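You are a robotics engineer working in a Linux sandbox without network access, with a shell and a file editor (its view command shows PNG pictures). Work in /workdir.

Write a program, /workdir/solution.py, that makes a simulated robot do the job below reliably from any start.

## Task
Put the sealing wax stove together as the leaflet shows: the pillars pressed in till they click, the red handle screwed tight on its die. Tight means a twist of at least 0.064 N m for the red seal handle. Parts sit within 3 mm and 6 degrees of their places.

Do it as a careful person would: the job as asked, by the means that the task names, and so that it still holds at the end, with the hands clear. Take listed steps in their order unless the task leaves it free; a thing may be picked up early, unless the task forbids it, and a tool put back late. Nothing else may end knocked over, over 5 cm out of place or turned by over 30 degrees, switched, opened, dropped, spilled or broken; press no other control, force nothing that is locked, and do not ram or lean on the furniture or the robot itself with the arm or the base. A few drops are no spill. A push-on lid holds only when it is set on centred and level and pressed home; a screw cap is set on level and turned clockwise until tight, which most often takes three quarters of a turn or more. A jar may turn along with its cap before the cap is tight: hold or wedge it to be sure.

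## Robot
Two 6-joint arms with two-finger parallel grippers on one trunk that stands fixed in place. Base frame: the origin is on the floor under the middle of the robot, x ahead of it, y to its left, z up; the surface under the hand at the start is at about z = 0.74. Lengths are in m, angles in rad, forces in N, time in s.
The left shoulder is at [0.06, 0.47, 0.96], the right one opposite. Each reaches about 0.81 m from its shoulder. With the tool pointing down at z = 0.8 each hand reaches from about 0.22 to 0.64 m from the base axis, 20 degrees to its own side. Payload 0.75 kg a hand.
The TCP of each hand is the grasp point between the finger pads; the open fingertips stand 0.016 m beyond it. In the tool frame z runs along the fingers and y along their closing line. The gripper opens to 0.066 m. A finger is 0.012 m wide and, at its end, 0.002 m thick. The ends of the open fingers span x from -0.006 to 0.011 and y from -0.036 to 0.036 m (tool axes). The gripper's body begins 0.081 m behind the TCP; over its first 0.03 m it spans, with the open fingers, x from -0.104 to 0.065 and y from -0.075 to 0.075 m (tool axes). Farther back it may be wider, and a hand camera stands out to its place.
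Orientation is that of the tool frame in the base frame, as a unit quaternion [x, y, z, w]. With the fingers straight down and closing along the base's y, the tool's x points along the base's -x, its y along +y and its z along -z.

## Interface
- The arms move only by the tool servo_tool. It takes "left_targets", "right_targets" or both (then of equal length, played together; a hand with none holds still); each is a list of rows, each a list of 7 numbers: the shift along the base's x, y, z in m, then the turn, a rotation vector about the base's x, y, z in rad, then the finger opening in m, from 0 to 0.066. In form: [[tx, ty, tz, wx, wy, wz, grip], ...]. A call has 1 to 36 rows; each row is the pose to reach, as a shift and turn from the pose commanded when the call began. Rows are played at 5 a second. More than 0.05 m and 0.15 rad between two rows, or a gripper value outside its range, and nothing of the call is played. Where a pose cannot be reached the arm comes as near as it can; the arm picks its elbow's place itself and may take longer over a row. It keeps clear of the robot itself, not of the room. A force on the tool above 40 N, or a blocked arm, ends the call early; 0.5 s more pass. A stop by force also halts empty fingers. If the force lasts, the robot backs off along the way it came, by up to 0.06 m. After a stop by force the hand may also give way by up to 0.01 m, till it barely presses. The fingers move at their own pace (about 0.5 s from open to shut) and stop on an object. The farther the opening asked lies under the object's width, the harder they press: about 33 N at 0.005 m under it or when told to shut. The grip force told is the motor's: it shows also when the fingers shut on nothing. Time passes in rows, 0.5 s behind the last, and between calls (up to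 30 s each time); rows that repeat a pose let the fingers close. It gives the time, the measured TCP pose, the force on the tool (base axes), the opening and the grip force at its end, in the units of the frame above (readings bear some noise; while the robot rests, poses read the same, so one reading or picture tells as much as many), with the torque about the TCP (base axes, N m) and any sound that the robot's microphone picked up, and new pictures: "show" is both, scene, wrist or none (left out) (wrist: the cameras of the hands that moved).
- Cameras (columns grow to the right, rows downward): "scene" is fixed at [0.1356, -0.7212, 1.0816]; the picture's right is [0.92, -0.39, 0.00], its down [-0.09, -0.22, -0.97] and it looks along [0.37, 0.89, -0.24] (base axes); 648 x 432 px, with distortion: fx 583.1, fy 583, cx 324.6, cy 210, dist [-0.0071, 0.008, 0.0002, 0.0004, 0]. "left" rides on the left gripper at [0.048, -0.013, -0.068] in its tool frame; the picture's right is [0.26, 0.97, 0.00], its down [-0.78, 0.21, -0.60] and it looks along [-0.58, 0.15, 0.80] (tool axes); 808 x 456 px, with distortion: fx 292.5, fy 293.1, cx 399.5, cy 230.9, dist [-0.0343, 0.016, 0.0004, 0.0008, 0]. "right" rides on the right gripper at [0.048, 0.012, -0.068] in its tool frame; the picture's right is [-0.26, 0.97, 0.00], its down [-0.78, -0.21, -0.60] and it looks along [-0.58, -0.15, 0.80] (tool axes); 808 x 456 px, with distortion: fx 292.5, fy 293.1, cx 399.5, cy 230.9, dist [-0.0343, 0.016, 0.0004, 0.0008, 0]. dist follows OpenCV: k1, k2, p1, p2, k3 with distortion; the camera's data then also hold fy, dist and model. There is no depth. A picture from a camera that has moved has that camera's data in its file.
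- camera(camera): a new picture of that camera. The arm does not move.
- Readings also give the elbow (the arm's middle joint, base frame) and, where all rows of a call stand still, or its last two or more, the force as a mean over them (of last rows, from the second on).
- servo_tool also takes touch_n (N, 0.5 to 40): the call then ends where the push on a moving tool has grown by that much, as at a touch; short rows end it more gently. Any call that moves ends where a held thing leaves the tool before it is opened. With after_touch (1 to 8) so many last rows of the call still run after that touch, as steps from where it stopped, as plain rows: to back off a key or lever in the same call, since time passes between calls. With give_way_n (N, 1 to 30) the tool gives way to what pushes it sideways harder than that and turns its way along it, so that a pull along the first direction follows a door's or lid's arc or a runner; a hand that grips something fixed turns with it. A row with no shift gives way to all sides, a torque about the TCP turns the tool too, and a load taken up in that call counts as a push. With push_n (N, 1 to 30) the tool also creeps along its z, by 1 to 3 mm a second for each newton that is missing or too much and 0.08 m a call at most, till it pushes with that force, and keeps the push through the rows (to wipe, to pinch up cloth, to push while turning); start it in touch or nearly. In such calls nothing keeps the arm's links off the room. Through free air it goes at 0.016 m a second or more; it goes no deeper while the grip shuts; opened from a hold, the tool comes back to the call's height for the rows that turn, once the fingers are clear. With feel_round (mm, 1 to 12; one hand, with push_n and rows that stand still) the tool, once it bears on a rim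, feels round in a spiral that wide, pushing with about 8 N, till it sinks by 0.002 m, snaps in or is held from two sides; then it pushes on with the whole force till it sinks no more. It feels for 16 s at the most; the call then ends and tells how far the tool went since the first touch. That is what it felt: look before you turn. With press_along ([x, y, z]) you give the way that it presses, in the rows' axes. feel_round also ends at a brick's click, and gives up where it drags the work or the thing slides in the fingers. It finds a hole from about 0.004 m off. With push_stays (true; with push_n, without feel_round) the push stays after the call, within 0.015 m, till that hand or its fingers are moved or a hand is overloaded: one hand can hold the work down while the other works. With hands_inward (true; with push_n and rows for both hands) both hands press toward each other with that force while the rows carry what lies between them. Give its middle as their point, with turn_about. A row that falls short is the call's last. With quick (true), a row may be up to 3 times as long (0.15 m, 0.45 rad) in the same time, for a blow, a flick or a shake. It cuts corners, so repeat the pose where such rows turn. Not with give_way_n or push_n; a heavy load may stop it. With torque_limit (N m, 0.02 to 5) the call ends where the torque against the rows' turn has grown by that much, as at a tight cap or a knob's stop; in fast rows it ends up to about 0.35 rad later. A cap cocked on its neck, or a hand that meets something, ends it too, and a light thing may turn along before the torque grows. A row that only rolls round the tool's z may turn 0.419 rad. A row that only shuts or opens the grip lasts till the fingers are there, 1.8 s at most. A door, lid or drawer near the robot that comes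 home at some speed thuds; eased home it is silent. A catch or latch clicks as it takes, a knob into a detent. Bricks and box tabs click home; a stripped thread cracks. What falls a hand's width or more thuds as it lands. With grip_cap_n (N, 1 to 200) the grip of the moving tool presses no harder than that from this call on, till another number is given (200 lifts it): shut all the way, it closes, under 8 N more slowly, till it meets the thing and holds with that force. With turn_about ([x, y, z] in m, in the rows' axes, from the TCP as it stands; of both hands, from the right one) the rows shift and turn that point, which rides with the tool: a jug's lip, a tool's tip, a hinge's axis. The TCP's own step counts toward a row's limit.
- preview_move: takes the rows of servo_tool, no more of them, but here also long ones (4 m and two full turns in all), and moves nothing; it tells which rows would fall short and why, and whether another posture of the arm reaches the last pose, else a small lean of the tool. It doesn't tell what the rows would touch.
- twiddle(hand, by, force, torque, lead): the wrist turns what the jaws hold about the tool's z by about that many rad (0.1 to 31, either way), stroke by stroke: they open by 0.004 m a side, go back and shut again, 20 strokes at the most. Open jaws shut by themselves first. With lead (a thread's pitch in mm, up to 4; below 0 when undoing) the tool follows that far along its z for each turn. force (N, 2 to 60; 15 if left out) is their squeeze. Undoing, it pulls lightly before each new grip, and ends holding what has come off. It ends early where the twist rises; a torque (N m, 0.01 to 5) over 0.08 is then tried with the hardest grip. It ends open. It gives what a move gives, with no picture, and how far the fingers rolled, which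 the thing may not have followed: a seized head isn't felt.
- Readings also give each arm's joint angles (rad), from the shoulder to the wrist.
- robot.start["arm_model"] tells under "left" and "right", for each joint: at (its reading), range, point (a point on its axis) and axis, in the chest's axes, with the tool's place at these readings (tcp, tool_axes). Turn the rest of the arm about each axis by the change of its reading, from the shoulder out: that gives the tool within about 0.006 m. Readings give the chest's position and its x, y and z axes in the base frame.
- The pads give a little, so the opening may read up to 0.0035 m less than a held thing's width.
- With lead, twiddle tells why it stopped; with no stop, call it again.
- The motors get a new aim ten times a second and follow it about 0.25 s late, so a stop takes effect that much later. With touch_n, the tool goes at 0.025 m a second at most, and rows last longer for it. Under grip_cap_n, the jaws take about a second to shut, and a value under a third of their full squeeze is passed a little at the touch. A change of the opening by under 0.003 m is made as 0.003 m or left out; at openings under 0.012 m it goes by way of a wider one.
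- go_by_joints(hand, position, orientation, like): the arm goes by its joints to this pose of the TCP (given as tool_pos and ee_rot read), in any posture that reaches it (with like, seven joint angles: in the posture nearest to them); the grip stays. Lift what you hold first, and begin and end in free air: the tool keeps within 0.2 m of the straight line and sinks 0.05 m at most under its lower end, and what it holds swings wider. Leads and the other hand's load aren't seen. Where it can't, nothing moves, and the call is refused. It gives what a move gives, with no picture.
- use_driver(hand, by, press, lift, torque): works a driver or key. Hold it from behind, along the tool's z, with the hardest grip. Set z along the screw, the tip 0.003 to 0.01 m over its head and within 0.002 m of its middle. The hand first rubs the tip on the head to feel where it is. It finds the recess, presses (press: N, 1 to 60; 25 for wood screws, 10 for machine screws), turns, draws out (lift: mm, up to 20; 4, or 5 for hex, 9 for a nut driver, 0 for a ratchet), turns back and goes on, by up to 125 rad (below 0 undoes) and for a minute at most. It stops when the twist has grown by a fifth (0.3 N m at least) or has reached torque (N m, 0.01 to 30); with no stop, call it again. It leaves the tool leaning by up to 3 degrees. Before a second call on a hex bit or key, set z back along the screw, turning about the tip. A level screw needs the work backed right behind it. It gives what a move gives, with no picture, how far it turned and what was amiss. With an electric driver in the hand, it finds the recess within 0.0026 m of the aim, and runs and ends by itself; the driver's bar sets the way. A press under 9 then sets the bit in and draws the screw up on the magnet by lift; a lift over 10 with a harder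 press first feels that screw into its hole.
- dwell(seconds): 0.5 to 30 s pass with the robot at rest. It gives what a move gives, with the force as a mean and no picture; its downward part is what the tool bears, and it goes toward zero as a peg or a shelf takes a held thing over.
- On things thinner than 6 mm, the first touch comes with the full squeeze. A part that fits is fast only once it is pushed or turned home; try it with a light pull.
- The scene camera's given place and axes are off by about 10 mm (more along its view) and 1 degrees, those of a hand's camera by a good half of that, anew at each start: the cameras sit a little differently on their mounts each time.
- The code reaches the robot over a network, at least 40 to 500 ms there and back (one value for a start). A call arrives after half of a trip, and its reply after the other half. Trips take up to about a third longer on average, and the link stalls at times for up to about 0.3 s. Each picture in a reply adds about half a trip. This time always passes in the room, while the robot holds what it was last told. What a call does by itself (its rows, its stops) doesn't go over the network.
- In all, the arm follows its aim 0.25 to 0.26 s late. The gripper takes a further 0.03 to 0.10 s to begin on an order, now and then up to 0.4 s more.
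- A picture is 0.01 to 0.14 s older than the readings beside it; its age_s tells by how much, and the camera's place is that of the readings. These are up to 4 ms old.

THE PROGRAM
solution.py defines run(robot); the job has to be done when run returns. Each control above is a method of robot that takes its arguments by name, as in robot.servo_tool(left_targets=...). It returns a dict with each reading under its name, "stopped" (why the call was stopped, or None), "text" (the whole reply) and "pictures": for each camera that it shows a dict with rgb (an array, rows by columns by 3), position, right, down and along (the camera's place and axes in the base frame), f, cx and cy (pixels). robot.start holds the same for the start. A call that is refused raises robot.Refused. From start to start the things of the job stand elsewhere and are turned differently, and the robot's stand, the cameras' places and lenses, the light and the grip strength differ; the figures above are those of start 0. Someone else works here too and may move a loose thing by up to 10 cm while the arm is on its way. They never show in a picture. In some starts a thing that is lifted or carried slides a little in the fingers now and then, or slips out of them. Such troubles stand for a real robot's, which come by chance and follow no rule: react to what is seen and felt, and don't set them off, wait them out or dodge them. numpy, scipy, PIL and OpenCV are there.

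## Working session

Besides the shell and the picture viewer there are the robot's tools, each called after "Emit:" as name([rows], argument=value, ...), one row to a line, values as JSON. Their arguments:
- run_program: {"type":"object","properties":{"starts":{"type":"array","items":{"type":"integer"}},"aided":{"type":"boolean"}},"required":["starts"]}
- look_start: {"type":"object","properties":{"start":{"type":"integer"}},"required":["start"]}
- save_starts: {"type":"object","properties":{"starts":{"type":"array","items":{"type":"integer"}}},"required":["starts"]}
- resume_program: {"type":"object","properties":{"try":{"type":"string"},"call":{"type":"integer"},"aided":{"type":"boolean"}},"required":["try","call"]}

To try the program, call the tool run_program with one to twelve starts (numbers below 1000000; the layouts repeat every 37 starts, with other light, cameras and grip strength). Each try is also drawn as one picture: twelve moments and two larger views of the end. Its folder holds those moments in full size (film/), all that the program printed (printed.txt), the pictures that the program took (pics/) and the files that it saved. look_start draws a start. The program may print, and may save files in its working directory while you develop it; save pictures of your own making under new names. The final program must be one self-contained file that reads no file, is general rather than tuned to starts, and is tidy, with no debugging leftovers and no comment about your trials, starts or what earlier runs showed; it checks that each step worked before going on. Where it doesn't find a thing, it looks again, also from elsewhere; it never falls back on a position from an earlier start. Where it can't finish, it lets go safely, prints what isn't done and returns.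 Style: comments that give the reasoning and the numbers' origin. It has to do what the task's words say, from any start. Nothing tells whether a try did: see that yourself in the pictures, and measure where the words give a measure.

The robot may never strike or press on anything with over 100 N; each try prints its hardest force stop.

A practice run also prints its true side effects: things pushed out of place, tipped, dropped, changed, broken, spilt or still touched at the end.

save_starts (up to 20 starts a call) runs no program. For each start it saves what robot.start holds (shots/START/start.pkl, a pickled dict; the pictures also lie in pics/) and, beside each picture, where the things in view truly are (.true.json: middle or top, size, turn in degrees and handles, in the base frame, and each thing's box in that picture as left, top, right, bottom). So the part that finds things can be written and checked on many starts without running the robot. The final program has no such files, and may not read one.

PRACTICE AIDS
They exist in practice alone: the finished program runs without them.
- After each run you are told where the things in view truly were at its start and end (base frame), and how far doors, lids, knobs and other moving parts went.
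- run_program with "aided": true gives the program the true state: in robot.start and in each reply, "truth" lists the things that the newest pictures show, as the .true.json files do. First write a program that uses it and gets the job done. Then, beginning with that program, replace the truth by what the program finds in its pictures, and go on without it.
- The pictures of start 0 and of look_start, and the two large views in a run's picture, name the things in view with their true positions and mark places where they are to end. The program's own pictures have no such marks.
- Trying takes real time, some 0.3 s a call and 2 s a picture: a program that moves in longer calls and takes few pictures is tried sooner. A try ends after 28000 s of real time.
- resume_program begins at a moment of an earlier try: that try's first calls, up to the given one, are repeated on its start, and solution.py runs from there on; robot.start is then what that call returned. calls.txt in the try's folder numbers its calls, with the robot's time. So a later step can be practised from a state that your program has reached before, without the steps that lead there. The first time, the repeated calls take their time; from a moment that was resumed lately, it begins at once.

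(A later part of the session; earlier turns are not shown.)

```bash
cd /workdir/dev; cat m_geo.py m_fit.py
```

```text
from collections import Counter, namedtuple
from contextlib import suppress
from itertools import product
from operator import attrgetter, itemgetter

import cv2
import numpy as np
from scipy.linalg import block_diag
from scipy.spatial import ConvexHull
from scipy.spatial.transform import Rotation

MM = 1e-3
DEG = np.pi / 180
EX, EY, EZ = np.eye(3)
SCORE = itemgetter(0)  # candidates are tuples that begin with their score


# ------------------------------------------------------------------ poses
# A pose is a 4x4 matrix.  A small change of pose is six numbers: a shift,
# then a rotation vector about a stated pivot, both in the outer frame.

def unit(v):
    v = np.asarray(v, float)
    return v / np.maximum(np.linalg.norm(v, axis=-1, keepdims=True), 1e-12)


def norm(v):
    return float(np.linalg.norm(v))


def rot(vec):
    return cv2.Rodrigues(np.asarray(vec, float))[0]


def rotvec(R):
    return Rotation.from_matrix(R[:3, :3]).as_rotvec()


def pose(p=(0, 0, 0), R=np.eye(3)):
    """A pose from its place and axes; stacks of axes give a stack of poses."""
    T = np.zeros(np.shape(R)[:-2] + (4, 4))
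    T[..., :3, :3], T[..., :3, 3], T[..., 3, 3] = R, p, 1
    return T


def inv(T):
    return pose(-T[:3, :3].T @ T[:3, 3], T[:3, :3].T)


def apply(T, X):
    return np.asarray(X, float) @ T[:3, :3].T + T[:3, 3]


def shifted(T, d):
    return pose(T[:3, 3] + d, T[:3, :3])


def backed(T, distance):
    """A tool pose drawn back along its fingers."""
    return shifted(T, -distance * T[:3, 2])


def nudged(T, d, pivot=None):
    """T shifted by d[:3] and turned by d[3:] about the pivot (its own origin)."""
    pivot = T[:3, 3] if pivot is None else pivot
    R = rot(d[3:])
    return pose(pivot + d[:3] + R @ (T[:3, 3] - pivot), R @ T[:3, :3])


def change(A, B, pivot=None):
    """The six numbers d for which nudged(A, d, pivot) is B."""
    pivot = A[:3, 3] if pivot is None else pivot
    D = B @ inv(A)
    return np.r_[apply(D, pivot) - pivot, rotvec(D)]


def angle(a, b):
    return float(np.arccos(np.clip(unit(a) @ unit(b), -1, 1)))


def turn_onto(a, b):
    """The smallest rotation that takes direction a to direction b."""
    axis = np.cross(a, b)
    if norm(axis) < 1e-9:
        axis = np.cross(a, EX if abs(unit(a)[0]) < 0.9 else EY)
    return rot(unit(axis) * angle(a, b))


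def wrap(a, period=2 * np.pi):
    return (a + period / 2) % period - period / 2


# ----------------------------------------------------------------- solids
# Each solid tells its edges as seen from an eye (points and tangents), which
# sight lines it blocks, and how far points are from it.

def along_line(a, b, step):
    n = max(2, int(norm(b - a) / step))
    t = (np.arange(n) + 0.5)[:, None] / n
    return a + t * (b - a), np.tile(unit(b - a), (n, 1))


def round_circle(centre, r, step):
    n = int(np.clip(2 * np.pi * r / step, 12, 90))
    a = (np.arange(n) + 0.5) * 2 * np.pi / n
    out = np.c_[np.cos(a), np.sin(a), np.zeros(n)]
    return centre + r * out, np.cross(EZ, out), out


def joined(pieces):
    pieces = [p for p in pieces if len(p[0])]
    if not pieces:
        return np.zeros((0, 3)), np.zeros((0, 3))
    return np.vstack([p[0] for p in pieces]), np.vstack([p[1] for p in pieces])


class Box:
    """A cuboid given by its spans along x, y and z, in mm."""

    def __init__(self, x, y, z, foot=True):
        self.lo, self.hi = np.array([x, y, z], float).T * MM
        self.foot = foot
        self.centre, self.span = (self.lo + self.hi) / 2, norm(self.hi - self.lo) / 2

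    def edges(self, eye, step):
        ends = (self.lo, self.hi)
        faces = (eye < self.lo, eye > self.hi)
        pieces = []
        for k in range(3):
            i, j = (k + 1) % 3, (k + 2) % 3
            for si in (0, 1):
                for sj in (0, 1):
                    a = self.lo.copy()
                    a[i], a[j] = ends[si][i], ends[sj][j]
                    on_foot = k != 2 and a[2] == self.lo[2]
                    if (faces[si][i] or faces[sj][j]) and (self.foot or not on_foot):
                        b = a.copy()
                        b[k] = self.hi[k]
                        pieces.append(along_line(a, b, step))
        return joined(pieces)

    def blocks(self, eye, X, grow):
        d = X - eye
        d[np.abs(d) < 1e-9] = 1e-9
        a, b = (self.lo - grow - eye) / d, (self.hi + grow - eye) / d
        near, far = np.minimum(a, b).max(1), np.maximum(a, b).min(1)
        return (near < far) & (near < 1) & (far > 0)

    def distance(self, X):
        d = np.maximum(self.lo - X, X - self.hi)
        return np.linalg.norm(np.maximum(d, 0), axis=-1) + np.minimum(d.max(-1), 0)


class Lathe:
    """A solid turned about z: rows of (height, radius) in mm, from the foot up.

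    rims lists the rows whose circle shows as an edge; the outline always does.
    """

    def __init__(self, profile, rims=None, at=(0, 0)):
        self.z, self.r = np.array(profile, float).T * MM
        self.rims = (0, len(profile) - 1) if rims is None else rims
        self.at = np.array([*at, 0.0]) * MM
        self.centre = self.at + (self.z[0] + self.z[-1]) / 2 * EZ
        self.span = np.hypot((self.z[-1] - self.z[0]) / 2, self.r.max())

    def edges(self, eye, step):
        eye = eye - self.at
        z, r = self.z, self.r
        away, bearing = max(np.hypot(*eye[:2]), 1e-6), np.arctan2(eye[1], eye[0])
        slope = np.diff(r) / np.diff(z)
        pieces = []
        for k, s in enumerate(slope):
            # The sight line grazes a cone where the surface normal is square to it.
            c = (r[k] + s * (eye[2] - z[k])) / away
            if abs(c) < 1:
                for a in bearing + np.array([-1, 1]) * np.arccos(c):
                    out = np.array([np.cos(a), np.sin(a), 0])
                    pieces.append(along_line(r[k] * out + z[k] * EZ,
                                             r[k + 1] * out + z[k + 1] * EZ, step))
        for k in range(len(z)):
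            X, T, out = round_circle(z[k] * EZ, r[k], step)
            sight = eye - X
            below = sight[:, 2] < 0 if k == 0 else ((out - slope[k - 1] * EZ) * sight).sum(1) > 0
            above = sight[:, 2] > 0 if k == len(z) - 1 else ((out - slope[k] * EZ) * sight).sum(1) > 0
            seen = below | above if k in self.rims else below != above
            pieces.append((X[seen], T[seen]))
        X, T = joined(pieces)
        return X + self.at, T

    def blocks(self, eye, X, grow):
        eye, X = eye - self.at, X - self.at
        d = X - eye
        d[np.abs(d) < 1e-9] = 1e-9
        z = self.z.copy()
        z[0] -= grow
        z[-1] += grow
        hit = np.zeros(len(X), bool)
        for k in range(len(z) - 1):
            s = (self.r[k + 1] - self.r[k]) / (self.z[k + 1] - self.z[k])
            a, b = (z[k] - eye[2]) / d[:, 2], (z[k + 1] - eye[2]) / d[:, 2]
            near, far = np.maximum(np.minimum(a, b), 0), np.minimum(np.maximum(a, b), 1)
            # Radius squared of the sight line less the cone's: a parabola in t.
            r0, r1 = self.r[k] + grow + s * (eye[2] - self.z[k]), s * d[:, 2]
            A = (d[:, :2] ** 2).sum(1) - r1 ** 2
            B = d[:, :2] @ eye[:2] - r0 * r1
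            C = eye[:2] @ eye[:2] - r0 ** 2
            low = np.minimum(np.maximum(-B / np.maximum(A, 1e-12), near), far)
            for t in (near, far, low):
                hit |= (near < far) & (A * t * t + 2 * B * t + C < 0)
        return hit

    def distance(self, X):
        X = X - self.at
        side = np.hypot(X[..., 0], X[..., 1]) - np.interp(X[..., 2], self.z, self.r)
        end = np.maximum(self.z[0] - X[..., 2], X[..., 2] - self.z[-1])
        return np.hypot(np.maximum(side, 0), np.maximum(end, 0)) + np.minimum(np.maximum(side, end), 0)


class Mark:
    """The rim of a hole in a level face (mm): an edge with no bulk of its own."""

    def __init__(self, x, y, z, radius, square=False, facing=1):
        self.centre, self.radius = np.array([x, y, z], float) * MM, radius * MM
        self.square, self.facing, self.span = square, facing, 0.0

    def edges(self, eye, step):
        if (eye[2] - self.centre[2]) * self.facing < 0:
            return joined([])
        if not self.square:
            return round_circle(self.centre, self.radius, step / 2)[:2]
        c = self.centre + self.radius * np.array([[1, 1, 0], [-1, 1, 0], [-1, -1, 0], [1, -1, 0]])
        return joined([along_line(c[k - 1], c[k], step / 2) for k in range(4)])


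class Hull:
    """The convex hull of some corners (mm); it hides and collides, but is not matched."""

    def __init__(self, corners):
        self.corners = np.array(corners, float) * MM
        planes = np.unique(ConvexHull(self.corners).equations.round(7), axis=0)
        self.normals, self.offsets = planes[:, :3], planes[:, 3]
        self.centre = self.corners.mean(0)
        self.span = np.linalg.norm(self.corners - self.centre, axis=1).max()

    def edges(self, eye, step):
        return joined([])

    def blocks(self, eye, X, grow):
        rate = (X - eye) @ self.normals.T
        rate[np.abs(rate) < 1e-9] = 1e-9
        t = (grow - self.offsets - self.normals @ eye) / rate
        return np.where(rate < 0, t, 0).max(1).clip(0) < np.where(rate > 0, t, 1).min(1).clip(None, 1)

    def distance(self, X):
        return (X @ self.normals.T + self.offsets).max(-1)


class Placed:
    """A solid moved to another pose within its body."""

    def __init__(self, solid, T):
        self.solid, self.T, self.back = solid, T, inv(T)
        self.centre, self.span = apply(T, solid.centre), solid.span

    def edges(self, eye, step):
        X, T = self.solid.edges(apply(self.back, eye), step)
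        return apply(self.T, X), T @ self.T[:3, :3].T

    def blocks(self, eye, X, grow):
        return self.solid.blocks(apply(self.back, eye), apply(self.back, X), grow)

    def distance(self, X):
        return self.solid.distance(apply(self.back, X))


class Body:
    """Solids that move together, with their pose T in the work frame."""

    def __init__(self, name, solids, T=None):
        self.name, self.solids = name, solids
        self.bulk = [s for s in solids if s.span > 0]
        self.T = np.eye(4) if T is None else T

    def edges(self, eye, step):
        """Edge points and tangents that face the eye, hidden or not."""
        X, T = joined([s.edges(apply(inv(self.T), eye), step) for s in self.solids])
        return apply(self.T, X), T @ self.T[:3, :3].T

    def blocks(self, eye, X, grow=-0.15 * MM):
        """Which points it hides; it is shrunk a little so as not to hide its own skin."""
        back = inv(self.T)
        eye, X = apply(back, eye), apply(back, X)
        sight = unit(X - eye)
        hit = np.zeros(len(X), bool)
        for s in self.bulk:
            to = s.centre - eye
            near = to @ to - (sight @ to) ** 2 < (s.span + abs(grow)) ** 2
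            if near.any():
                hit[near] |= s.blocks(eye, X[near], grow)
        return hit

    def distance(self, X):
        X = apply(inv(self.T), X)
        return np.min([s.distance(X) for s in self.bulk], axis=0)

    @property
    def middle(self):
        return apply(self.T, self.bulk[0].centre)

    def outline(self, step=5 * MM):
        """Points on its edges and outlines as seen from all round, in its own frame."""
        return np.vstack([s.edges(eye, step)[0] for s in self.bulk for eye in np.vstack([np.eye(3), -np.eye(3)])])
from m_model import *
# ------------------------------------------------- fitting shapes to pictures

# Edges are found to about 0.3 px, but some ten neighbours err alike.
EDGE_VARIANCE = 0.3 ** 2 * 10


def spread(shift, turn):
    """Covariance of a pose from its sigmas in mm and degrees (one or three each)."""
    return np.diag(np.r_[np.ones(3) * np.multiply(shift, MM), np.ones(3) * np.multiply(turn, DEG)] ** 2)


def visible_edges(view, bodies, blockers, spacing=5):
    """Edge samples of these bodies that the view shows, about `spacing` px apart."""
    pieces = []
    for body in bodies:
        near = max(min(body.distance(view.eye[None])[0], 0.6), 0.06)
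        pieces.append(body.edges(view.eye, near * spacing / view.focal[0]))
    X, T = joined(pieces)
    ok = (apply(inv(view.T), X)[:, 2] > 0.02) & view.shows(view.project(X))
    X, T = X[ok], T[ok]
    for body in list(bodies) + [b for b in blockers if b not in bodies]:
        if len(X):
            ok = ~body.blocks(view.eye, X)
            X, T = X[ok], T[ok]
    return X, T


class Matches:
    """Model edge points in one view, each with the picture's edges near it."""

    def __init__(self, view, X, T, reach):
        self.view, self.X, self.uv = view, X, view.project(X)
        along = unit(view.project(X + 1e-4 * T) - self.uv)
        self.normal = np.c_[-along[:, 1], along[:, 0]]
        self.offset, strength = view.edges_across(self.uv, self.normal, reach)
        # Grain makes steps of up to 4 % of the brightness; real edges mostly over 20 %.
        self.trust = np.clip((strength - 0.04) / 0.16, 0, 1)
        # The shapes are known to 0.2 mm, which close to the camera is a pixel or more.
        self.slack = 0.2 * MM * view.focal[0] / apply(inv(view.T), X)[:, 2:]
        # Seen edge-on, many model edges fall on one line; samples within the same 2 px count as one.
        _, cell, crowd = np.unique(self.uv // 2 @ (1, 4096), return_inverse=True, return_counts=True)
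        self.worth = 1 / crowd[cell]

    def across(self, X):
        return ((self.view.project(X) - self.uv) * self.normal).sum(-1)

    def weigh(self, D, pivot, scale):
        """Residuals, robust weights, variances and Jacobian, with the model moved by D."""
        X, scale = apply(D, self.X), np.hypot(scale, self.slack)
        at = self.across(X[None] + np.vstack([np.zeros(3), 1e-5 * np.eye(3)])[:, None])
        slope = (at[1:] - at[0]).T / 1e-5
        miss = self.offset - at[0][:, None]
        weight = self.trust / (1 + (miss / scale) ** 2) ** 2
        best = weight.argmax(1)[:, None]
        miss, weight = (np.take_along_axis(a, best, 1)[:, 0] for a in (miss, weight))
        variance = EDGE_VARIANCE * np.maximum(scale[:, 0], 1) ** 2
        return miss, weight, variance, np.c_[slope, np.cross(X - pivot, slope)]


class Fit:
    """What a fit found: its information matrix, and how many samples met an edge."""

    def __init__(self, info, hits, count):
        self.info, self.hits, self.count = info, hits, count
        self.share = hits / max(count, 1)


def fit_pose(views, sample, mover, prior, cov, reaches, pivot):
    """Move mover.T, a body or the one view's camera, till the edges agree.

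    sample(view) gives the model's edge points; prior and cov (about the pivot)
    hold the pose in the directions that the pictures leave open.
    """
    is_camera = mover is views[0]
    stiffness = np.linalg.inv(cov)
    result = Fit(np.zeros((6, 6)), 0, 0)
    for reach in reaches:
        found = [(view, *sample(view)) for view in views]
        found = [Matches(*f, reach) for f in found if len(f[1])]
        if not found:
            return Fit(np.zeros((6, 6)), 0, 0)
        start = mover.T
        for scale in np.array([0.6, 0.45, 0.35, 0.35]) * reach:
            D = np.eye(4) if is_camera else mover.T @ inv(start)
            miss, weight, variance, J = (np.concatenate(a) for a in zip(*(m.weigh(D, pivot, scale) for m in found)))
            J = -J if is_camera else J
            weighted = J.T * weight / variance
            info = weighted @ J
            pull = weighted @ miss + stiffness @ change(mover.T, prior, pivot)
            mover.T = nudged(mover.T, np.linalg.solve(info + stiffness, pull), pivot)
        worth = np.concatenate([m.worth for m in found])
        result = Fit(info, weight @ worth, worth.sum())
    return result


def edge_field(view, blur):
    """Per pixel, how strongly and which way edges run, for coarse searches."""
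    g = cv2.GaussianBlur(view.rgb, (0, 0), blur)
    level = 25 + g.mean(2, keepdims=True)
    gx, gy = (cv2.Sobel(g, -1, *d) * blur / 8 / level for d in ((1, 0), (0, 1)))
    field = np.dstack([(gx * gx).sum(2), (gx * gy).sum(2), (gy * gy).sum(2)])
    field /= field[..., :1] + field[..., 2:] + 0.06 ** 2
    field[view.hidden] = 0
    return field


def field_scores(view, field, X, T):
    """For each row of edge points X with tangents T, the agreement with the field."""
    uv = view.project(X)
    t = unit(view.project(X + 1e-4 * T) - uv)
    tx, ty = t[..., 0], t[..., 1]
    uv = uv.astype(np.float32)
    f = cv2.remap(field, uv[..., 0], uv[..., 1], cv2.INTER_LINEAR)
    # Edges along the tangent count in full, crossing ones by half against it.
    return (f[..., 0] * (ty * ty - tx * tx / 2) - f[..., 1] * 3 * tx * ty
            + f[..., 2] * (tx * tx - ty * ty / 2)).sum(-1)


def likely_poses(views, sample, mover, cov, pivot, blur, tries=3000, keep=4):
    """Draw poses around mover.T as cov spreads them; return the best few."""
    is_camera = mover is views[0]
    draws = np.random.default_rng(0).multivariate_normal(np.zeros(6), cov, tries)
    draws[0] = 0
    R = Rotation.from_rotvec(draws[:, 3:]).as_matrix()
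    score = np.zeros(tries)
    for view in views:
        X, T = (a[::max(1, len(a) // 150)] for a in sample(view))
        if not len(X):
            continue
        if is_camera:
            X, T = (X - pivot - draws[:, None, :3]) @ R + pivot, T @ R
        else:
            X, T = (X - pivot) @ R.swapaxes(1, 2) + pivot + draws[:, None, :3], T @ R.swapaxes(1, 2)
        score += field_scores(view, edge_field(view, blur), X, T)
    return [nudged(mover.T, draws[k], pivot) for k in np.argsort(-score)[:keep]]


def best_fit(views, sample, mover, starts, cov, reaches, pivot):
    """Fit from each of several starting poses and keep the one that meets most edges."""
    prior, tried = mover.T, []
    for T in starts:
        mover.T = T
        fit = fit_pose(views, sample, mover, prior, cov, reaches, pivot)
        tried.append((fit, mover.T))
    fit, mover.T = max(tried, key=lambda t: t[0].hits * t[0].share)
    return fit


def finger_edges(opening):
    X, T = [], []
    for side in (-1, 1):
        for a, b, first, last, count in FINGER_LINES:
            a, b = on_finger([a, b], side, opening)
            X.append(a + np.linspace(first, last, count)[:, None] * (b - a))
            T.append(np.tile(unit(b - a), (count, 1)))
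    return np.vstack(X), np.vstack(T)


def find_mount(view, told, opening):
    """Where the camera sits on the hand, from the outline of the open fingers."""
    view.T = told
    X, T = finger_edges(opening)
    uv = view.project(X[::3])
    t = unit(view.project(X[::3] + 1e-4 * T[::3]) - uv)
    normal = np.c_[-t[:, 1], t[:, 0]]
    inside = view.project(np.array([on_finger((2, 6, -3), np.sign(y), opening) for y in X[::3, 1]]))
    normal *= np.sign(((uv - inside) * normal).sum(1))[:, None]
    light = np.log(cv2.GaussianBlur(view.rgb, (0, 0), 1.5).max(2) + 15)

    def lit(uv):
        uv = uv.astype(np.float32)
        return cv2.remap(light, uv[..., 0], uv[..., 1], cv2.INTER_LINEAR, borderMode=cv2.BORDER_REPLICATE)

    # The black fingers are darker than all behind them; mounts are off by some 6 mm.
    shift = np.zeros(3)
    for span, step, gap in ((21, 1.5, 5), (2, 0.5, 2)):
        grid = np.arange(-span, span + 0.1, step) * MM
        grid = np.stack(np.meshgrid(grid, grid, grid), -1).reshape(-1, 3) + shift
        uv = view.project(X[None, ::3] - grid[:, None])
        shift = grid[np.clip(lit(uv + gap * normal) - lit(uv - gap * normal), -0.6, 0.6).mean(1).argmax()]
    view.T = shifted(told, shift)
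    fit = fit_pose([view], lambda v: (X, T), view, told, spread(6, 0.6), (6, 4, 2), told[:3, 3])
    return view.T, fit.share


def finger_mask(view, mount, opening):
    """The pixels that the hand's own fingers cover, with a margin of 4 px."""
    mask = np.zeros((view.height, view.width), np.uint8)
    rings = np.array([[(x, y, z) for x in xs for y in ys] for z, xs, ys in FINGER])
    for side in (-1, 1):
        for a, b in zip(rings, rings[1:]):
            corners = np.vstack([a, b])
            skin = corners[:, None] + np.linspace(0, 1, 8)[:, None, None, None] * (corners - corners[:, None])
            C = apply(inv(mount), on_finger(skin.reshape(-1, 3), side, opening))
            uv = view.pixels(C[(np.abs(C[:, :2]) < 2.5 * C[:, 2:]).all(1)])
            if len(uv):
                cv2.fillConvexPoly(mask, cv2.convexHull(uv.round().astype(np.int32)), 1)
    return cv2.dilate(mask, np.ones((9, 9), np.uint8)) > 0
```

```bash
cd /workdir/dev; cat m_model.py m_kin.py m_plan.py
```

```text
from m_view import *
# ------------------------------------------------------------------ the kit
# The work frame has its origin on the felt under the middle of the walnut base,
# x away from the robot, y to its left, z up.  All sizes are the kit's own, in mm,
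# measured from close-up pictures.

BASE_TOP = 18
STOVE = (0, 50)
CORNERS = [(21, -21), (21, 21), (-21, -21), (-21, 21)]
POCKET = (-25, -70)
FORK = (0, -22)
FORK_SEAT = 66.5
RACK_SLOTS = [(-10, 210), (-80, 210), (-10, 270), (-80, 270)]
HOB_RAILS = (-140, 110)
STAND = (30, -240)
FELT = ((-205, 105), (-315, 355))
TABLE = -7
TABLE_EDGE = -270


def fixtures():
    """What is fixed on the project board; the cameras find their place by it."""
    rails = [Box((-175, -105), (110 + y - 3, 110 + y + 3), (0, 12), foot=False) for y in (-11, 11)]
    return [Body("felt", [Box(*FELT, (-0.01, 0), foot=False)]), Body("rails", rails),
            Body("rack", [Box((-105, 15), (185, 295), (0, 11), foot=False)]),
            Body("stand", [Box((10, 50), (-260, -220), (0, 14), foot=False), Mark(*STAND, 14, 9.35)]),
            Body("rest", [Box((-135, -105), (-221.6, -211.8), (0, 10), foot=False)])]


def base_shape():
    """The walnut base with its recesses and the spoon's fork; it lies loose on the felt."""
    sx, sy = STOVE
    solids = [Box((-50, 50), (-100, 100), (0, BASE_TOP), foot=False),
              Mark(sx, sy, BASE_TOP, 19.55), Mark(*POCKET, BASE_TOP, 12.6, square=True),
              Lathe([(BASE_TOP, 4.8), (23, 2.95), (64.4, 2.95)], rims=(0,), at=FORK),
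              Box((-9.3, 9.3), (-24.9, -19.1), (64.4, FORK_SEAT))]
    solids += [Box(x, (-24.9, -19.1), (FORK_SEAT, 73), foot=False) for x in ((-9.3, -7.25), (7.25, 9.3))]
    return solids + [Mark(sx + x, sy + y, BASE_TOP, 3.2) for x, y in CORNERS]


LEAFLET = (297, 210, 63 * DEG)  # an A3 sheet, its half width, and how steeply it stands


def leaflet_shape():
    """The leaflet and its prop; the origin is the middle of the sheet's lower edge."""
    length, half, slope = LEAFLET
    side = [(0, 0), (length * np.cos(slope), length * np.sin(slope)), (193, 0)]
    return [Placed(Box((0, length), (-half, half), (-0.01, 0)), pose(R=rot(-slope * EY))),
            Hull([(x, y, z) for x, z in side for y in (-half, half)])]


def rod(a, b, profile, rims=()):
    """A turned solid whose axis runs from a towards b (mm)."""
    return Placed(Lathe(profile, rims), pose(np.multiply(a, MM), turn_onto(EZ, np.subtract(b, a))))


def shape_of(kind):
    """A part's solids; its origin is the middle of its foot, z up when assembled."""
    if kind == "pillar":
        return [Lathe([(8, 5.9), (52, 5.9)]), Lathe([(0, 2.2), (1.3, 2.95), (8, 2.95)], rims=(0,)),
                Lathe([(52, 2.95), (58.7, 2.95), (60, 2.2)], rims=(2,))]
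    if kind == "tea light":
        return [Lathe([(0, 18.9), (20, 19)])]
    if kind == "hob":
        marks = [Mark(x, y, z, r, facing=f) for z, f in ((0, -1), (4.8, 1))
                 for x, y, r in [(0, 0, 13.4)] + [(x, y, 3.7) for x, y in CORNERS]]
        return [Box((-28, 28), (-28, 28), (0, 4.8))] + marks
    if kind == "die":
        return [Box((-11.9, 11.9), (-11.9, 11.9), (0, 17.6)),
                Lathe([(17.6, 3.8), (24.5, 3.8), (27, 2.9)], rims=(2,))]
    if kind == "handle":
        return [Lathe([(0, 8.5), (12.1, 8.4), (24.6, 7.25), (46.2, 13.5), (61.2, 13.5), (68.2, 6.5)], rims=(0, 1))]
    # The spoon: its cup with a flat lip and the wax in it, and along x the wire and the wooden grip.
    return [Lathe([(0, 9.2), (10.1, 12.6)]), Lathe([(10.1, 16.05), (11.3, 16.05)]), Mark(0, 0, 11.5, 11.85),
            rod((15.6, 0, 10.3), (35, 0, 16.1), [(0, 1.5), (20.2, 1.5)]),
            rod((0, 0, 16.1), (1, 0, 16.1), [(35, 1.5), (39.7, 1.5)]),
            rod((0, 0, 16.1), (1, 0, 16.1), [(39.7, 3.85), (44.5, 5.95), (104, 5.95), (105.6, 5.1)], rims=(0,))]


# ----------------------------------------------------------------- the hand
# Tool frame, mm.  A finger is a wedge whose end is 9.7 wide about x = 2.6.
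# Its cross-sections are: z, the span of x, and the span of y from its inner face.

PAD_X = 2.6 * MM
FINGER = [(16, (-2.2, 7.5), (0, 2.3)), (-20, (-15.1, 14.9), (3.4, 17.5)), (-38, (-21.5, 19), (5.2, 24.5)),
          (-46, (-24.5, 26), (6, 26)), (-54, (-27, 29), (7, 27.5)), (-70, (-20, 21), (8, 28))]
FINGER_LINES = [((7.47, -0.17, 16), (-2.17, -0.17, 16), 0.15, 0.85, 8),
                ((-2.17, -0.17, 16), (-18.66, 4.37, -30), 0.04, 1.0, 50),
                ((7.47, 2.27, 16), (14.85, 17.48, -20), 0.06, 0.9, 50)]


def on_finger(points, side, opening):
    """Points of one finger (mm, from its inner face) in the tool frame (m)."""
    return (np.array(points, float) * MM + opening / 2 * EY) * (1, side, 1)


# The rest of the hand, as cross-sections (z, span of x, span of y): the fingers'
# rail, the hand camera, a second camera's housing opposite it, and the wrist.
HOUSINGS = [[(-70, (-40, 30), (-75, 75)), (-115, (-40, 30), (-75, 75))],
            [(-70, (35, 60), (-28, 28)), (-82, (30, 65), (-28, 28)), (-111, (30, 65), (-28, 28))],
            [(-92, (-98, -62), (-28, 28)), (-120, (-112, -40), (-28, 28)), (-142, (-100, -35), (-28, 28))],
            [(-115, (-35, 35), (-45, 45)), (-230, (-35, 35), (-35, 35))]]


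# The deck that the arms stand on, in the robot's frame, with 12 mm to spare.
DECK = ((-300, 207), (-700, 700), (600, 849))


def skin(sections, step):
    """Points about `step` apart on a solid lofted through these cross-sections."""
    def between_ends(a, b):
        return np.linspace(a, b, 2 + int(np.abs(np.subtract(b, a)).max() / step))

    rows = np.array([(z, *xs, *ys) for z, xs, ys in sections], float)
    points = []
    for k, (z, x0, x1, y0, y1) in enumerate(np.vstack([between_ends(a, b) for a, b in zip(rows, rows[1:])])):
        points += [(x, y, z) for x in between_ends(x0, x1) for y in between_ends(y0, y1)
                   if k == 0 or x in (x0, x1) or y in (y0, y1)]
    return np.array(points)


FINGER_SKIN = np.vstack([skin(FINGER[:2], 4), skin(FINGER[1:], 9)])
HOUSING_SKIN = np.vstack([skin(sections, 12) for sections in HOUSINGS]) * MM
HAND_CORNERS = np.array([(x, y, z) for z, xs, ys in sum(HOUSINGS, []) for x in xs for y in ys]) * MM


def hand_skin(opening):
    return np.vstack([on_finger(FINGER_SKIN, side, opening) for side in (-1, 1)] + [HOUSING_SKIN])
from m_fit import *
# ------------------------------------------------------------ the arm's build
# Six joints, all right-handed: waist (z), shoulder (y), elbow (y), forearm (z),
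# wrist (y), roll (z).  At zero the arm points straight up.

def turn_about(axis, a):
    """Rotations about a coordinate axis, by one angle or by an array of them."""
    i, j = (axis + 1) % 3, (axis + 2) % 3
    R = np.zeros(np.shape(a) + (3, 3))
    R[..., axis, axis] = 1
    R[..., i, i] = R[..., j, j] = np.cos(a)
    R[..., j, i] = np.sin(a)
    R[..., i, j] = -R[..., j, i]
    return R


def turn_y(a):
    return turn_about(1, a)


def turn_z(a):
    return turn_about(2, a)


def leaning(heading, lean, roll=0.0):
    """Tool axes with the fingers leaning from straight down towards the heading."""
    return turn_z(heading) @ turn_y(np.pi - lean) @ turn_z(roll)


class Chain:
    """Forward and inverse kinematics of one arm, in the robot's base frame."""

    def __init__(self, model, chest):
        point = np.array(model["point"], float)
        self.shoulder = point[1] + chest
        upper = point[3] - point[1]
        self.upper = norm(upper)
        self.fore = norm(point[5] - point[3])
        self.hand = norm(model["tcp"] - point[5])
        # The upper arm is cranked: its line leans ahead of the shoulder's reading.
        ahead = np.cross(unit(model["axis"][1]), EZ)
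        self.crank = np.arctan2(upper @ ahead, upper[2]) - model["at"][1]
        self.limits = np.array(model["range"], float)[[0, 1, 3, 4, 5, 6]]
        # One arm is the other's mirror image: it counts its z joints the other way.
        mirror = np.sign(model["axis"][0][2])
        self.signs = np.array([mirror, 1, 1, mirror, 1, mirror])

    def frames(self, q):
        """The tool's pose, and each joint's axis and a point on it."""
        waist = turn_z(q[0])
        elbow = self.shoulder + waist @ turn_y(q[1] + self.crank)[:, 2] * self.upper
        fore = waist @ turn_y(q[1] + q[2])
        wrist = elbow + fore[:, 2] * self.fore
        rolled = fore @ turn_z(q[3])
        R = rolled @ turn_y(q[4]) @ turn_z(q[5])
        axes = np.array([EZ, waist[:, 1], waist[:, 1], fore[:, 2], rolled[:, 1], R[:, 2]])
        points = np.array([self.shoulder, self.shoulder, elbow, wrist, wrist, wrist])
        return pose(wrist + R[:, 2] * self.hand, R), axes, points

    def forward(self, q):
        return self.frames(q)[0]

    def jacobian(self, q):
        T, axes, points = self.frames(q)
        return np.vstack([np.cross(axes, T[:3, 3] - points).T, axes.T])

    def to_wrist(self, T):
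        return T[..., :3, 3] - T[..., :3, 2] * self.hand - self.shoulder

    def inverse(self, T, like=None):
        """Joint angles for tool poses, elbow up; a far wrist is drawn in to full stretch."""
        x, y, z = np.moveaxis(self.to_wrist(T), -1, 0)
        a, b = self.upper, self.fore
        bend = np.arccos(np.clip((x * x + y * y + z * z - a * a - b * b) / (2 * a * b), -1, 1))
        lift = np.arctan2(b * np.sin(bend), a + b * np.cos(bend))
        q1, q2, q3 = np.arctan2(y, x), np.arctan2(np.hypot(x, y), z) - lift - self.crank, bend + self.crank
        R = (turn_z(q1) @ turn_y(q2 + q3)).swapaxes(-1, -2) @ T[..., :3, :3]
        q4, q5 = np.arctan2(R[..., 1, 2], R[..., 0, 2]), np.arccos(np.clip(R[..., 2, 2], -1, 1))
        q6 = np.arctan2(R[..., 2, 1], -R[..., 2, 0])
        # The wrist has two postures for each pose; take the one nearer to `like`.
        flip = np.abs(wrap(q4 - (0.0 if like is None else like[3]))) > np.pi / 2
        return np.stack([q1, q2, q3, wrap(q4 + np.pi * flip), q5 * (1 - 2 * flip), wrap(q6 + np.pi * flip)], -1)

    def strain(self, q):
        """How awkward these postures are for fine work; infinite beyond the joints' range."""
        spare = np.minimum(q - self.limits[:, 0], self.limits[:, 1] - q) - (0, 0.03, 0.05, 0, 0.1, 0.15)
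        bend = q[..., 2] - self.crank
        # A stretched arm steers coarsely, and a straight wrist can't steer sideways.
        cost = (np.clip(0.8 - bend, 0, None) / 0.4) ** 2 + 0.15 * q[..., 3] ** 2 + 0.05 * q[..., 5] ** 2
        cost += (0.2 + np.sin(q[..., 3]) ** 2) * 2 * np.exp(-(q[..., 4] / 0.25) ** 2)
        return np.where((spare.min(-1) > 0) & (bend > 0.3), cost, np.inf)

    def levers(self, q):
        """Gravity's pull on each joint, as a share of its pull on the stretched arm."""
        T, axes, points = self.frames(q)
        # Rough shares of the arm's weight: at the elbow, the wrist and mid-hand.
        weights = ((0.40, points[2], 2), (0.35, points[3], 3), (0.25, (points[3] + T[:3, 3]) / 2, 6))
        torque = np.zeros(6)
        for share, place, joints in weights:
            torque[:joints] += share * (np.cross(place - points[:joints], -EZ) * axes[:joints]).sum(1)
        return torque / np.array([1, 0.5, 0.2, 0.025, 0.025, 1])


class PoseError:
    """A Kalman filter for how far the hand truly lies from where it is read.

    The error is a sum of: an offset at each joint; a shift and turn fixed in the
    room; one fixed in the hand; bending and play under gravity; and a rest that
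    is forgotten as the arm moves on.  The sigmas follow the robot's data sheet
    (some millimetres and 2 to 6 degrees in all).
    """

    SIGMA = np.r_[[0.008] * 3, [0.035] * 3, [0.006] * 3, [0.004] * 3, [0.001] * 3, [0.006] * 3,
                  [0.008] * 2, [0.02] * 2, [0.012] * 2]
    REST = np.array([0.0015, 0.0012, 0.0012, 0.007, 0.004, 0.007])

    def __init__(self, chain, q):
        self.chain, self.q = chain, q
        self.state = np.zeros(len(self.SIGMA) + 6)
        self.cov = np.diag(np.r_[self.SIGMA, self.REST] ** 2)

    def allow_turn(self, pivot, sigma):
        """Allow for the whole room being thought turned about an upright axis through this point."""
        way = np.zeros(len(self.state))
        way[0], way[6:9] = 1, np.cross(EZ, self.chain.shoulder - pivot)
        self.cov += sigma ** 2 * np.outer(way, way)

    def kept(self, q):
        return np.exp(-norm(q - self.q) / 0.5)

    def design(self, q):
        J, R, lever = self.chain.jacobian(q), self.chain.forward(q)[:3, :3], self.chain.levers(q)
        return np.hstack([J, np.eye(6), np.kron(np.eye(2), R), J[:, 1:5] * lever[1:5],
                          J[:, 3:5] * np.tanh(lever[3:5] / 0.1), J])

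    def at(self, q):
        """The error at these joint angles, as a change of pose about the TCP."""
        state = self.state.copy()
        state[-6:] *= self.kept(q)
        return self.design(q) @ state

    def advance(self, q):
        """Follow the arm to q; returns the covariance of the error there."""
        keep = np.r_[np.ones(len(self.SIGMA)), np.full(6, 0.97 * self.kept(q))]
        self.state = keep * self.state
        self.cov = np.outer(keep, keep) * self.cov
        self.cov[-6:, -6:] += np.diag((1 - keep[-6:] ** 2) * self.REST ** 2)
        self.q = q
        H = self.design(q)
        return H @ self.cov @ H.T + spread(0.2, 0.08)

    def correct(self, seen, info):
        """Take in a picture: `seen` is the fitted error, with this filter as its prior."""
        H = self.design(self.q)
        prior = H @ self.cov @ H.T + spread(0.2, 0.08)
        gain = self.cov @ H.T @ np.linalg.inv(prior)
        after = np.linalg.inv(np.linalg.inv(prior) + info)
        self.state = self.state + gain @ (seen - H @ self.state)
        self.cov = self.cov - gain @ (prior - after) @ gain.T
from m_find import *
# -------------------------------------------------------- ways to hold a part

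PINCH = np.array([2.6, 0, 12]) * MM  # where the pads bear: 4 mm behind the fingertips
BRUSH = -2.5 * MM  # the least clearance that is put up with


def pinches(place, width, leans, bearings=(0,), sides=(0,), depths=(0,), spare=9, dislike=0.0):
    """Tool poses in a part's frame, with the width, the opening to go round it, and how little each is liked.

    The fingers pinch at a place (mm), close across a bearing, and lean from the
    part's axis, the camera on the low side at a positive lean.  `sides` tilts
    the closing line, for a lying round grip; `depths` sends the fingers deeper.
    """
    poses, costs = [], []
    for bearing, lean, side, depth in product(bearings, leans, sides, depths):
        R = turn_about(0, side * DEG) @ leaning(bearing * DEG, lean * DEG)
        poses.append(pose(np.multiply(place, MM) - R @ (PINCH - depth * MM * EZ), R))
        costs.append(dislike + abs(depth - depths[0]) / 3)
    ones = np.ones(len(poses))
    return np.array(poses), ones * width * MM, ones * min((width + 2 * spare) * MM, OPEN), np.array(costs)


class Kind:
    """What goes for all parts of one kind; lengths are given in mm.

    entry: how far above its seat it meets its fit; drop: how far above it is let go;
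    turns, length: how often it looks the same about its axis, and end for end;
    rests: how it may lie or lean, as its pitch and roll in degrees, the usual way first;
    halfway: likewise, how it may be put down on the way from fallen over to upright;
    key, colour: the point by which it is spotted, and the colour there;
    askew: from how many degrees off its seat it is set anew.
    """

    def __init__(self, name, entry, drop, turns, grasps, rests, key, colour, halfway=(), force=200, length=None, askew=8):
        self.name, self.force, self.solids, self.askew = name, force, shape_of(name), askew * DEG
        self.entry, self.drop, self.key, self.colour = entry * MM, drop * MM, np.multiply(key, MM), colour
        self.turns, self.round = pose(R=turn_z(np.arange(turns) * 2 * np.pi / turns)), turns > 4
        if length:
            self.turns = np.vstack([self.turns, pose(length * MM * EZ, turn_y(np.pi)) @ self.turns])
        self.grasps, self.widths, self.gapes, self.dislike = (np.concatenate(a) for a in zip(*grasps))
        self.points = Body(name, self.solids).outline()
        self.rests, self.halfway = ([self.resting(*angles) for angles in ways] for ways in (rests, halfway))

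    def resting(self, pitch, roll):
        """Its pose when it is turned so and lies with its middle over the origin."""
        R = turn_y(pitch * DEG) @ turn_about(0, roll * DEG)
        X = self.points @ R.T
        return pose(-X.min(0) - np.ptp(X, axis=0) * (0.5, 0.5, 0), R)

    def turn_between(self, A, B):
        """The angle between two poses of such a part, not counting a round one's turn about its axis."""
        return angle(A[:3, 2], B[:3, 2]) if self.round else norm(rotvec(A @ inv(B)))


def kinds():
    """Each kind has its usual pinches, and less liked ones that need less room, for awkward places."""
    steep, any_lean, coarse = range(-40, 60, 5), range(-70, 125, 5), range(-70, 125, 10)
    upturned = [*range(-155, -120, 5), *range(125, 160, 5)]
    tea_light = [pinches((0, 0, 13), 38, any_lean), pinches((0, 0, 7), 38, upturned),
                 pinches((0, 0, 16), 38, coarse, depths=(-1,), spare=5, dislike=2),
                 pinches((0, 0, 4), 38, upturned, depths=(-1,), spare=5, dislike=2),
                 pinches((0, 0, 10), 20, [0], sides=(-90, 90), depths=(-7,), dislike=3)]
    pillar = [pinches((0, 0, 27), 11.8, [*any_lean, *upturned], depths=(0, -2)),
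              pinches((0, 0, 40), 11.8, coarse, depths=(-2,), spare=4, dislike=2)]
    hob = [pinches((0, 0, 2.5), 56, steep, depths=(0, -2)), pinches((0, 0, 5), 56, steep, depths=(-2,), dislike=2)]
    spoon = [pinches((x, 0, 16.1), 11.9, steep, (0, 180), range(-35, 36, 5), (2.5, 0, -2), dislike=dislike)
             for x, dislike in ((52, 0), (90, 1.5))]
    spoon += [pinches((90, 0, 16.1), 11.9, range(-40, 60, 10), (0, 180), (-145, -135, 135, 145), (-2,), spare=5)]
    die = [pinches((0, 0, 13), 23.6, any_lean), pinches((0, 0, 14), 23.6, any_lean, depths=(-1,), spare=5, dislike=1.5),
           pinches((0, 0, 24.5), 7.9, range(10, 50, 5), range(0, 90, 15), dislike=3),
           pinches((0, 0, 13.5), 27, range(-45, 45, 10), sides=(-90, 90), dislike=3)]
    # At a lean of -30 the camera looks along the handle, and the bulb hides the foot that has to meet the stud.
    end_on, across = range(-40, -15, 5), [*range(-120, -55, 10), *range(60, 125, 10)]
    handle = [pinches((0, 0, 52), 27, [lean for lean in any_lean if lean not in end_on], depths=(2, 0)),
              pinches((0, 0, 52), 27, end_on, depths=(2, 0), dislike=2.5),
              pinches((0, 0, 52), 27, across, (0, 2.5, 5, 7.5, 10, 12.5), depths=(-1, -3.5), spare=4, dislike=1.5)]
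    table = [
        # The cup is thin aluminium: 10 N holds its 15 g and leaves no dent.
        Kind("tea light", 10, 5.5, 24, tea_light, [(0, 0), (90, 0), (35, 0)], (0, 0, 20), "odd", [(90, 0)],
             force=10, askew=10),
        Kind("pillar", 8, 2, 24, pillar, [(90, 0), (65, 0), (35, 0), (0, 0)], (0, 0, 30), "odd", askew=10),
        Kind("hob", 8, 1, 4, hob, [(0, 0), (20, 0)], (20, 0, 5), "odd", length=5),
        # Stood on the lip of its cup at a roll of under 100 degrees, the spoon tips towards upright.
        Kind("spoon", 10, 2.5, 1, spoon, [(6.5, 0), (3, 50), (3, -50), (18, 0), (35, 0), (0, 146), (0, -146)],
             (0, 0, 11), "red", [(-22, 82), (-22, -82)], askew=4.5),
        Kind("die", 10, 5.5, 4, die, [(0, 0), (90, 0), (35, 0)], (0, 0, 12), "odd", [(90, 0)], askew=10),
        Kind("handle", 9, 6, 24, handle, [(83.8, 0), (60, 0), (0, 0)], (0, 0, 50), "red")]
    return {kind.name: kind for kind in table}


class Part(Body):
    """A part of the kit.  `seat` is its place in the base's frame."""

    def __init__(self, kind, seat, T=None):
        super().__init__(kind.name, kind.solids, T)
        self.kind, self.seat = kind, seat
        self.known, self.handled, self.seated = T is not None, False, False
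        self.not_at = []  # where it was thought to be, but a close look didn't find it
        self.tumbled = False  # whether it has been out of sight since it was handled

    def doubt(self):
        """Take it as lost, and trust a match in this place less from now on."""
        self.known = False
        self.not_at.append(self.middle)

    def turn_over(self):
        """Take it to lie end for end to what was thought."""
        self.T = self.T @ pose(np.ptp(self.kind.points[:, 2]) * EZ, turn_y(np.pi))

    def sway(self, reach):
        """A covariance for its pose under which each shift or turn moves its points by about this far."""
        X = apply(self.T, self.kind.points) - self.middle
        inertia = (np.eye(3) * (X ** 2).sum() - X.T @ X) / len(X)
        return reach ** 2 * block_diag(np.eye(3), np.linalg.inv(inertia))


def room(X, bodies):
    """How far each point is from the nearest of these bodies, up to 5 cm."""
    gap = np.full(len(X), 0.05)
    for body in bodies:
        local = apply(inv(body.T), X)
        for s in body.bulk:
            near = ((local - s.centre) ** 2).sum(1) < (s.span + 0.05) ** 2
            if near.any():
                gap[near] = np.minimum(gap[near], s.distance(local[near]))
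    return gap


def clearance(T, opening, bodies):
    """The hand's room to spare beyond its errors: 1 mm at the tips, 8 mm at its body."""
    X = hand_skin(opening)
    return (room(apply(T, X), bodies) - np.interp(X[:, 2], (-70 * MM, 16 * MM), (8 * MM, 1 * MM))).min()


def crowding(T, opening, bodies):
    """A cost for a tight approach along the fingers to this pose; infinite if it collides.

    Where nothing else will do, a fingertip may brush something: the soft arm gives way.
    """
    spare = clearance(T, opening, bodies)
    if spare > BRUSH:
        spare = min(spare, clearance(backed(T, 0.02), opening, bodies), clearance(backed(T, 0.05), opening, bodies))
    return 2 * max(0.0, 1 - spare / (4 * MM)) ** 2 + 3 * (spare < 0) if spare > BRUSH else np.inf


def pose_costs(hand, T, floor):
    """Quick costs of many tool poses; infinite if the hand's body is on the floor or the deck.

    Besides the arm's strain, a level closing line counts, and a lean of about
    15 degrees with the camera on the low side, where it sees a part's foot.
    """
    x, z = (T[..., k, :3] @ HAND_CORNERS.T + T[..., k, 3:] for k in (0, 2))
    on_deck = (x < (DECK[0][1] + 8) * MM) & (z < (DECK[2][1] + 8) * MM)
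    fine = (z.min(-1) > floor + 8 * MM) & ~on_deck.any(-1) & (np.abs(T[..., 2, 1]) < 0.95)
    T, costs = T[fine], np.full(fine.shape, np.inf)
    lean, side = np.arctan2(-T[:, 2, 0], -T[:, 2, 2]) / DEG, np.arcsin(T[:, 2, 1]) / DEG
    cost = hand.strain(T) + ((lean - 15) / 50) ** 2 + (np.clip(lean - 50, 0, None) / 15) ** 2 + (side / 20) ** 2
    # The way in has to be within reach too, and a pose near one that went wrong is liked less.
    cost += np.minimum(hand.strain(T @ pose(-0.05 * EZ)), 6) / 3
    for bad in hand.bad_poses:
        cost += np.abs((T - bad) * (1, 1, 1, 10)).max((1, 2)) < 0.25
    costs[fine] = cost
    return costs


def cheapest(costs, extra, tries=150):
    """The index for which costs + extra(index) is least; extra is slow and never negative."""
    best, least = None, np.inf
    for k in np.argsort(costs, axis=None)[:tries]:
        index = np.unravel_index(k, costs.shape)
        if costs[index] + 0.2 >= least:
            break
        total = costs[index] + extra(*index)
        if total < least:
            best, least = index, total
    return best, least


def grasp_costs(hand, kind, T, floor):
    """The tool poses that hold a part at T, by its turn and by grasp, and their quick costs."""
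    tools = T @ kind.turns[:, None] @ kind.grasps
    return tools, pose_costs(hand, tools, floor)


class Transfer:
    """The best way for one hand to take a part from one pose to another.

    The part, taken as turned by `turn` (which leaves it the same), is held by `grasp`.
    """

    def __init__(self, hand, kind, start, goal, bodies, floor):
        self.hand, self.goal = hand, goal
        (picks, pick_costs), (places, place_costs) = (grasp_costs(hand, kind, T, floor) for T in (start, goal))
        least = pick_costs.min(0) + place_costs.min(0)

        def pick(g):
            return cheapest(pick_costs[:, g], lambda k: crowding(picks[k, g], kind.gapes[g], bodies), 8)

        def place(g):
            return cheapest(place_costs[:, g], lambda k: crowding(places[k, g], kind.widths[g] + 0.010, bodies), 8)

        def extra(g):
            cost = pick(g)[1]
            return cost + place(g)[1] - least[g] if cost < np.inf else cost

        best, self.cost = cheapest(least + kind.dislike, extra)
        if best is not None:
            self.grasp, self.width, self.gape = kind.grasps[best], kind.widths[best], kind.gapes[best]
            self.turn = kind.turns[pick(*best)[0]]
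```

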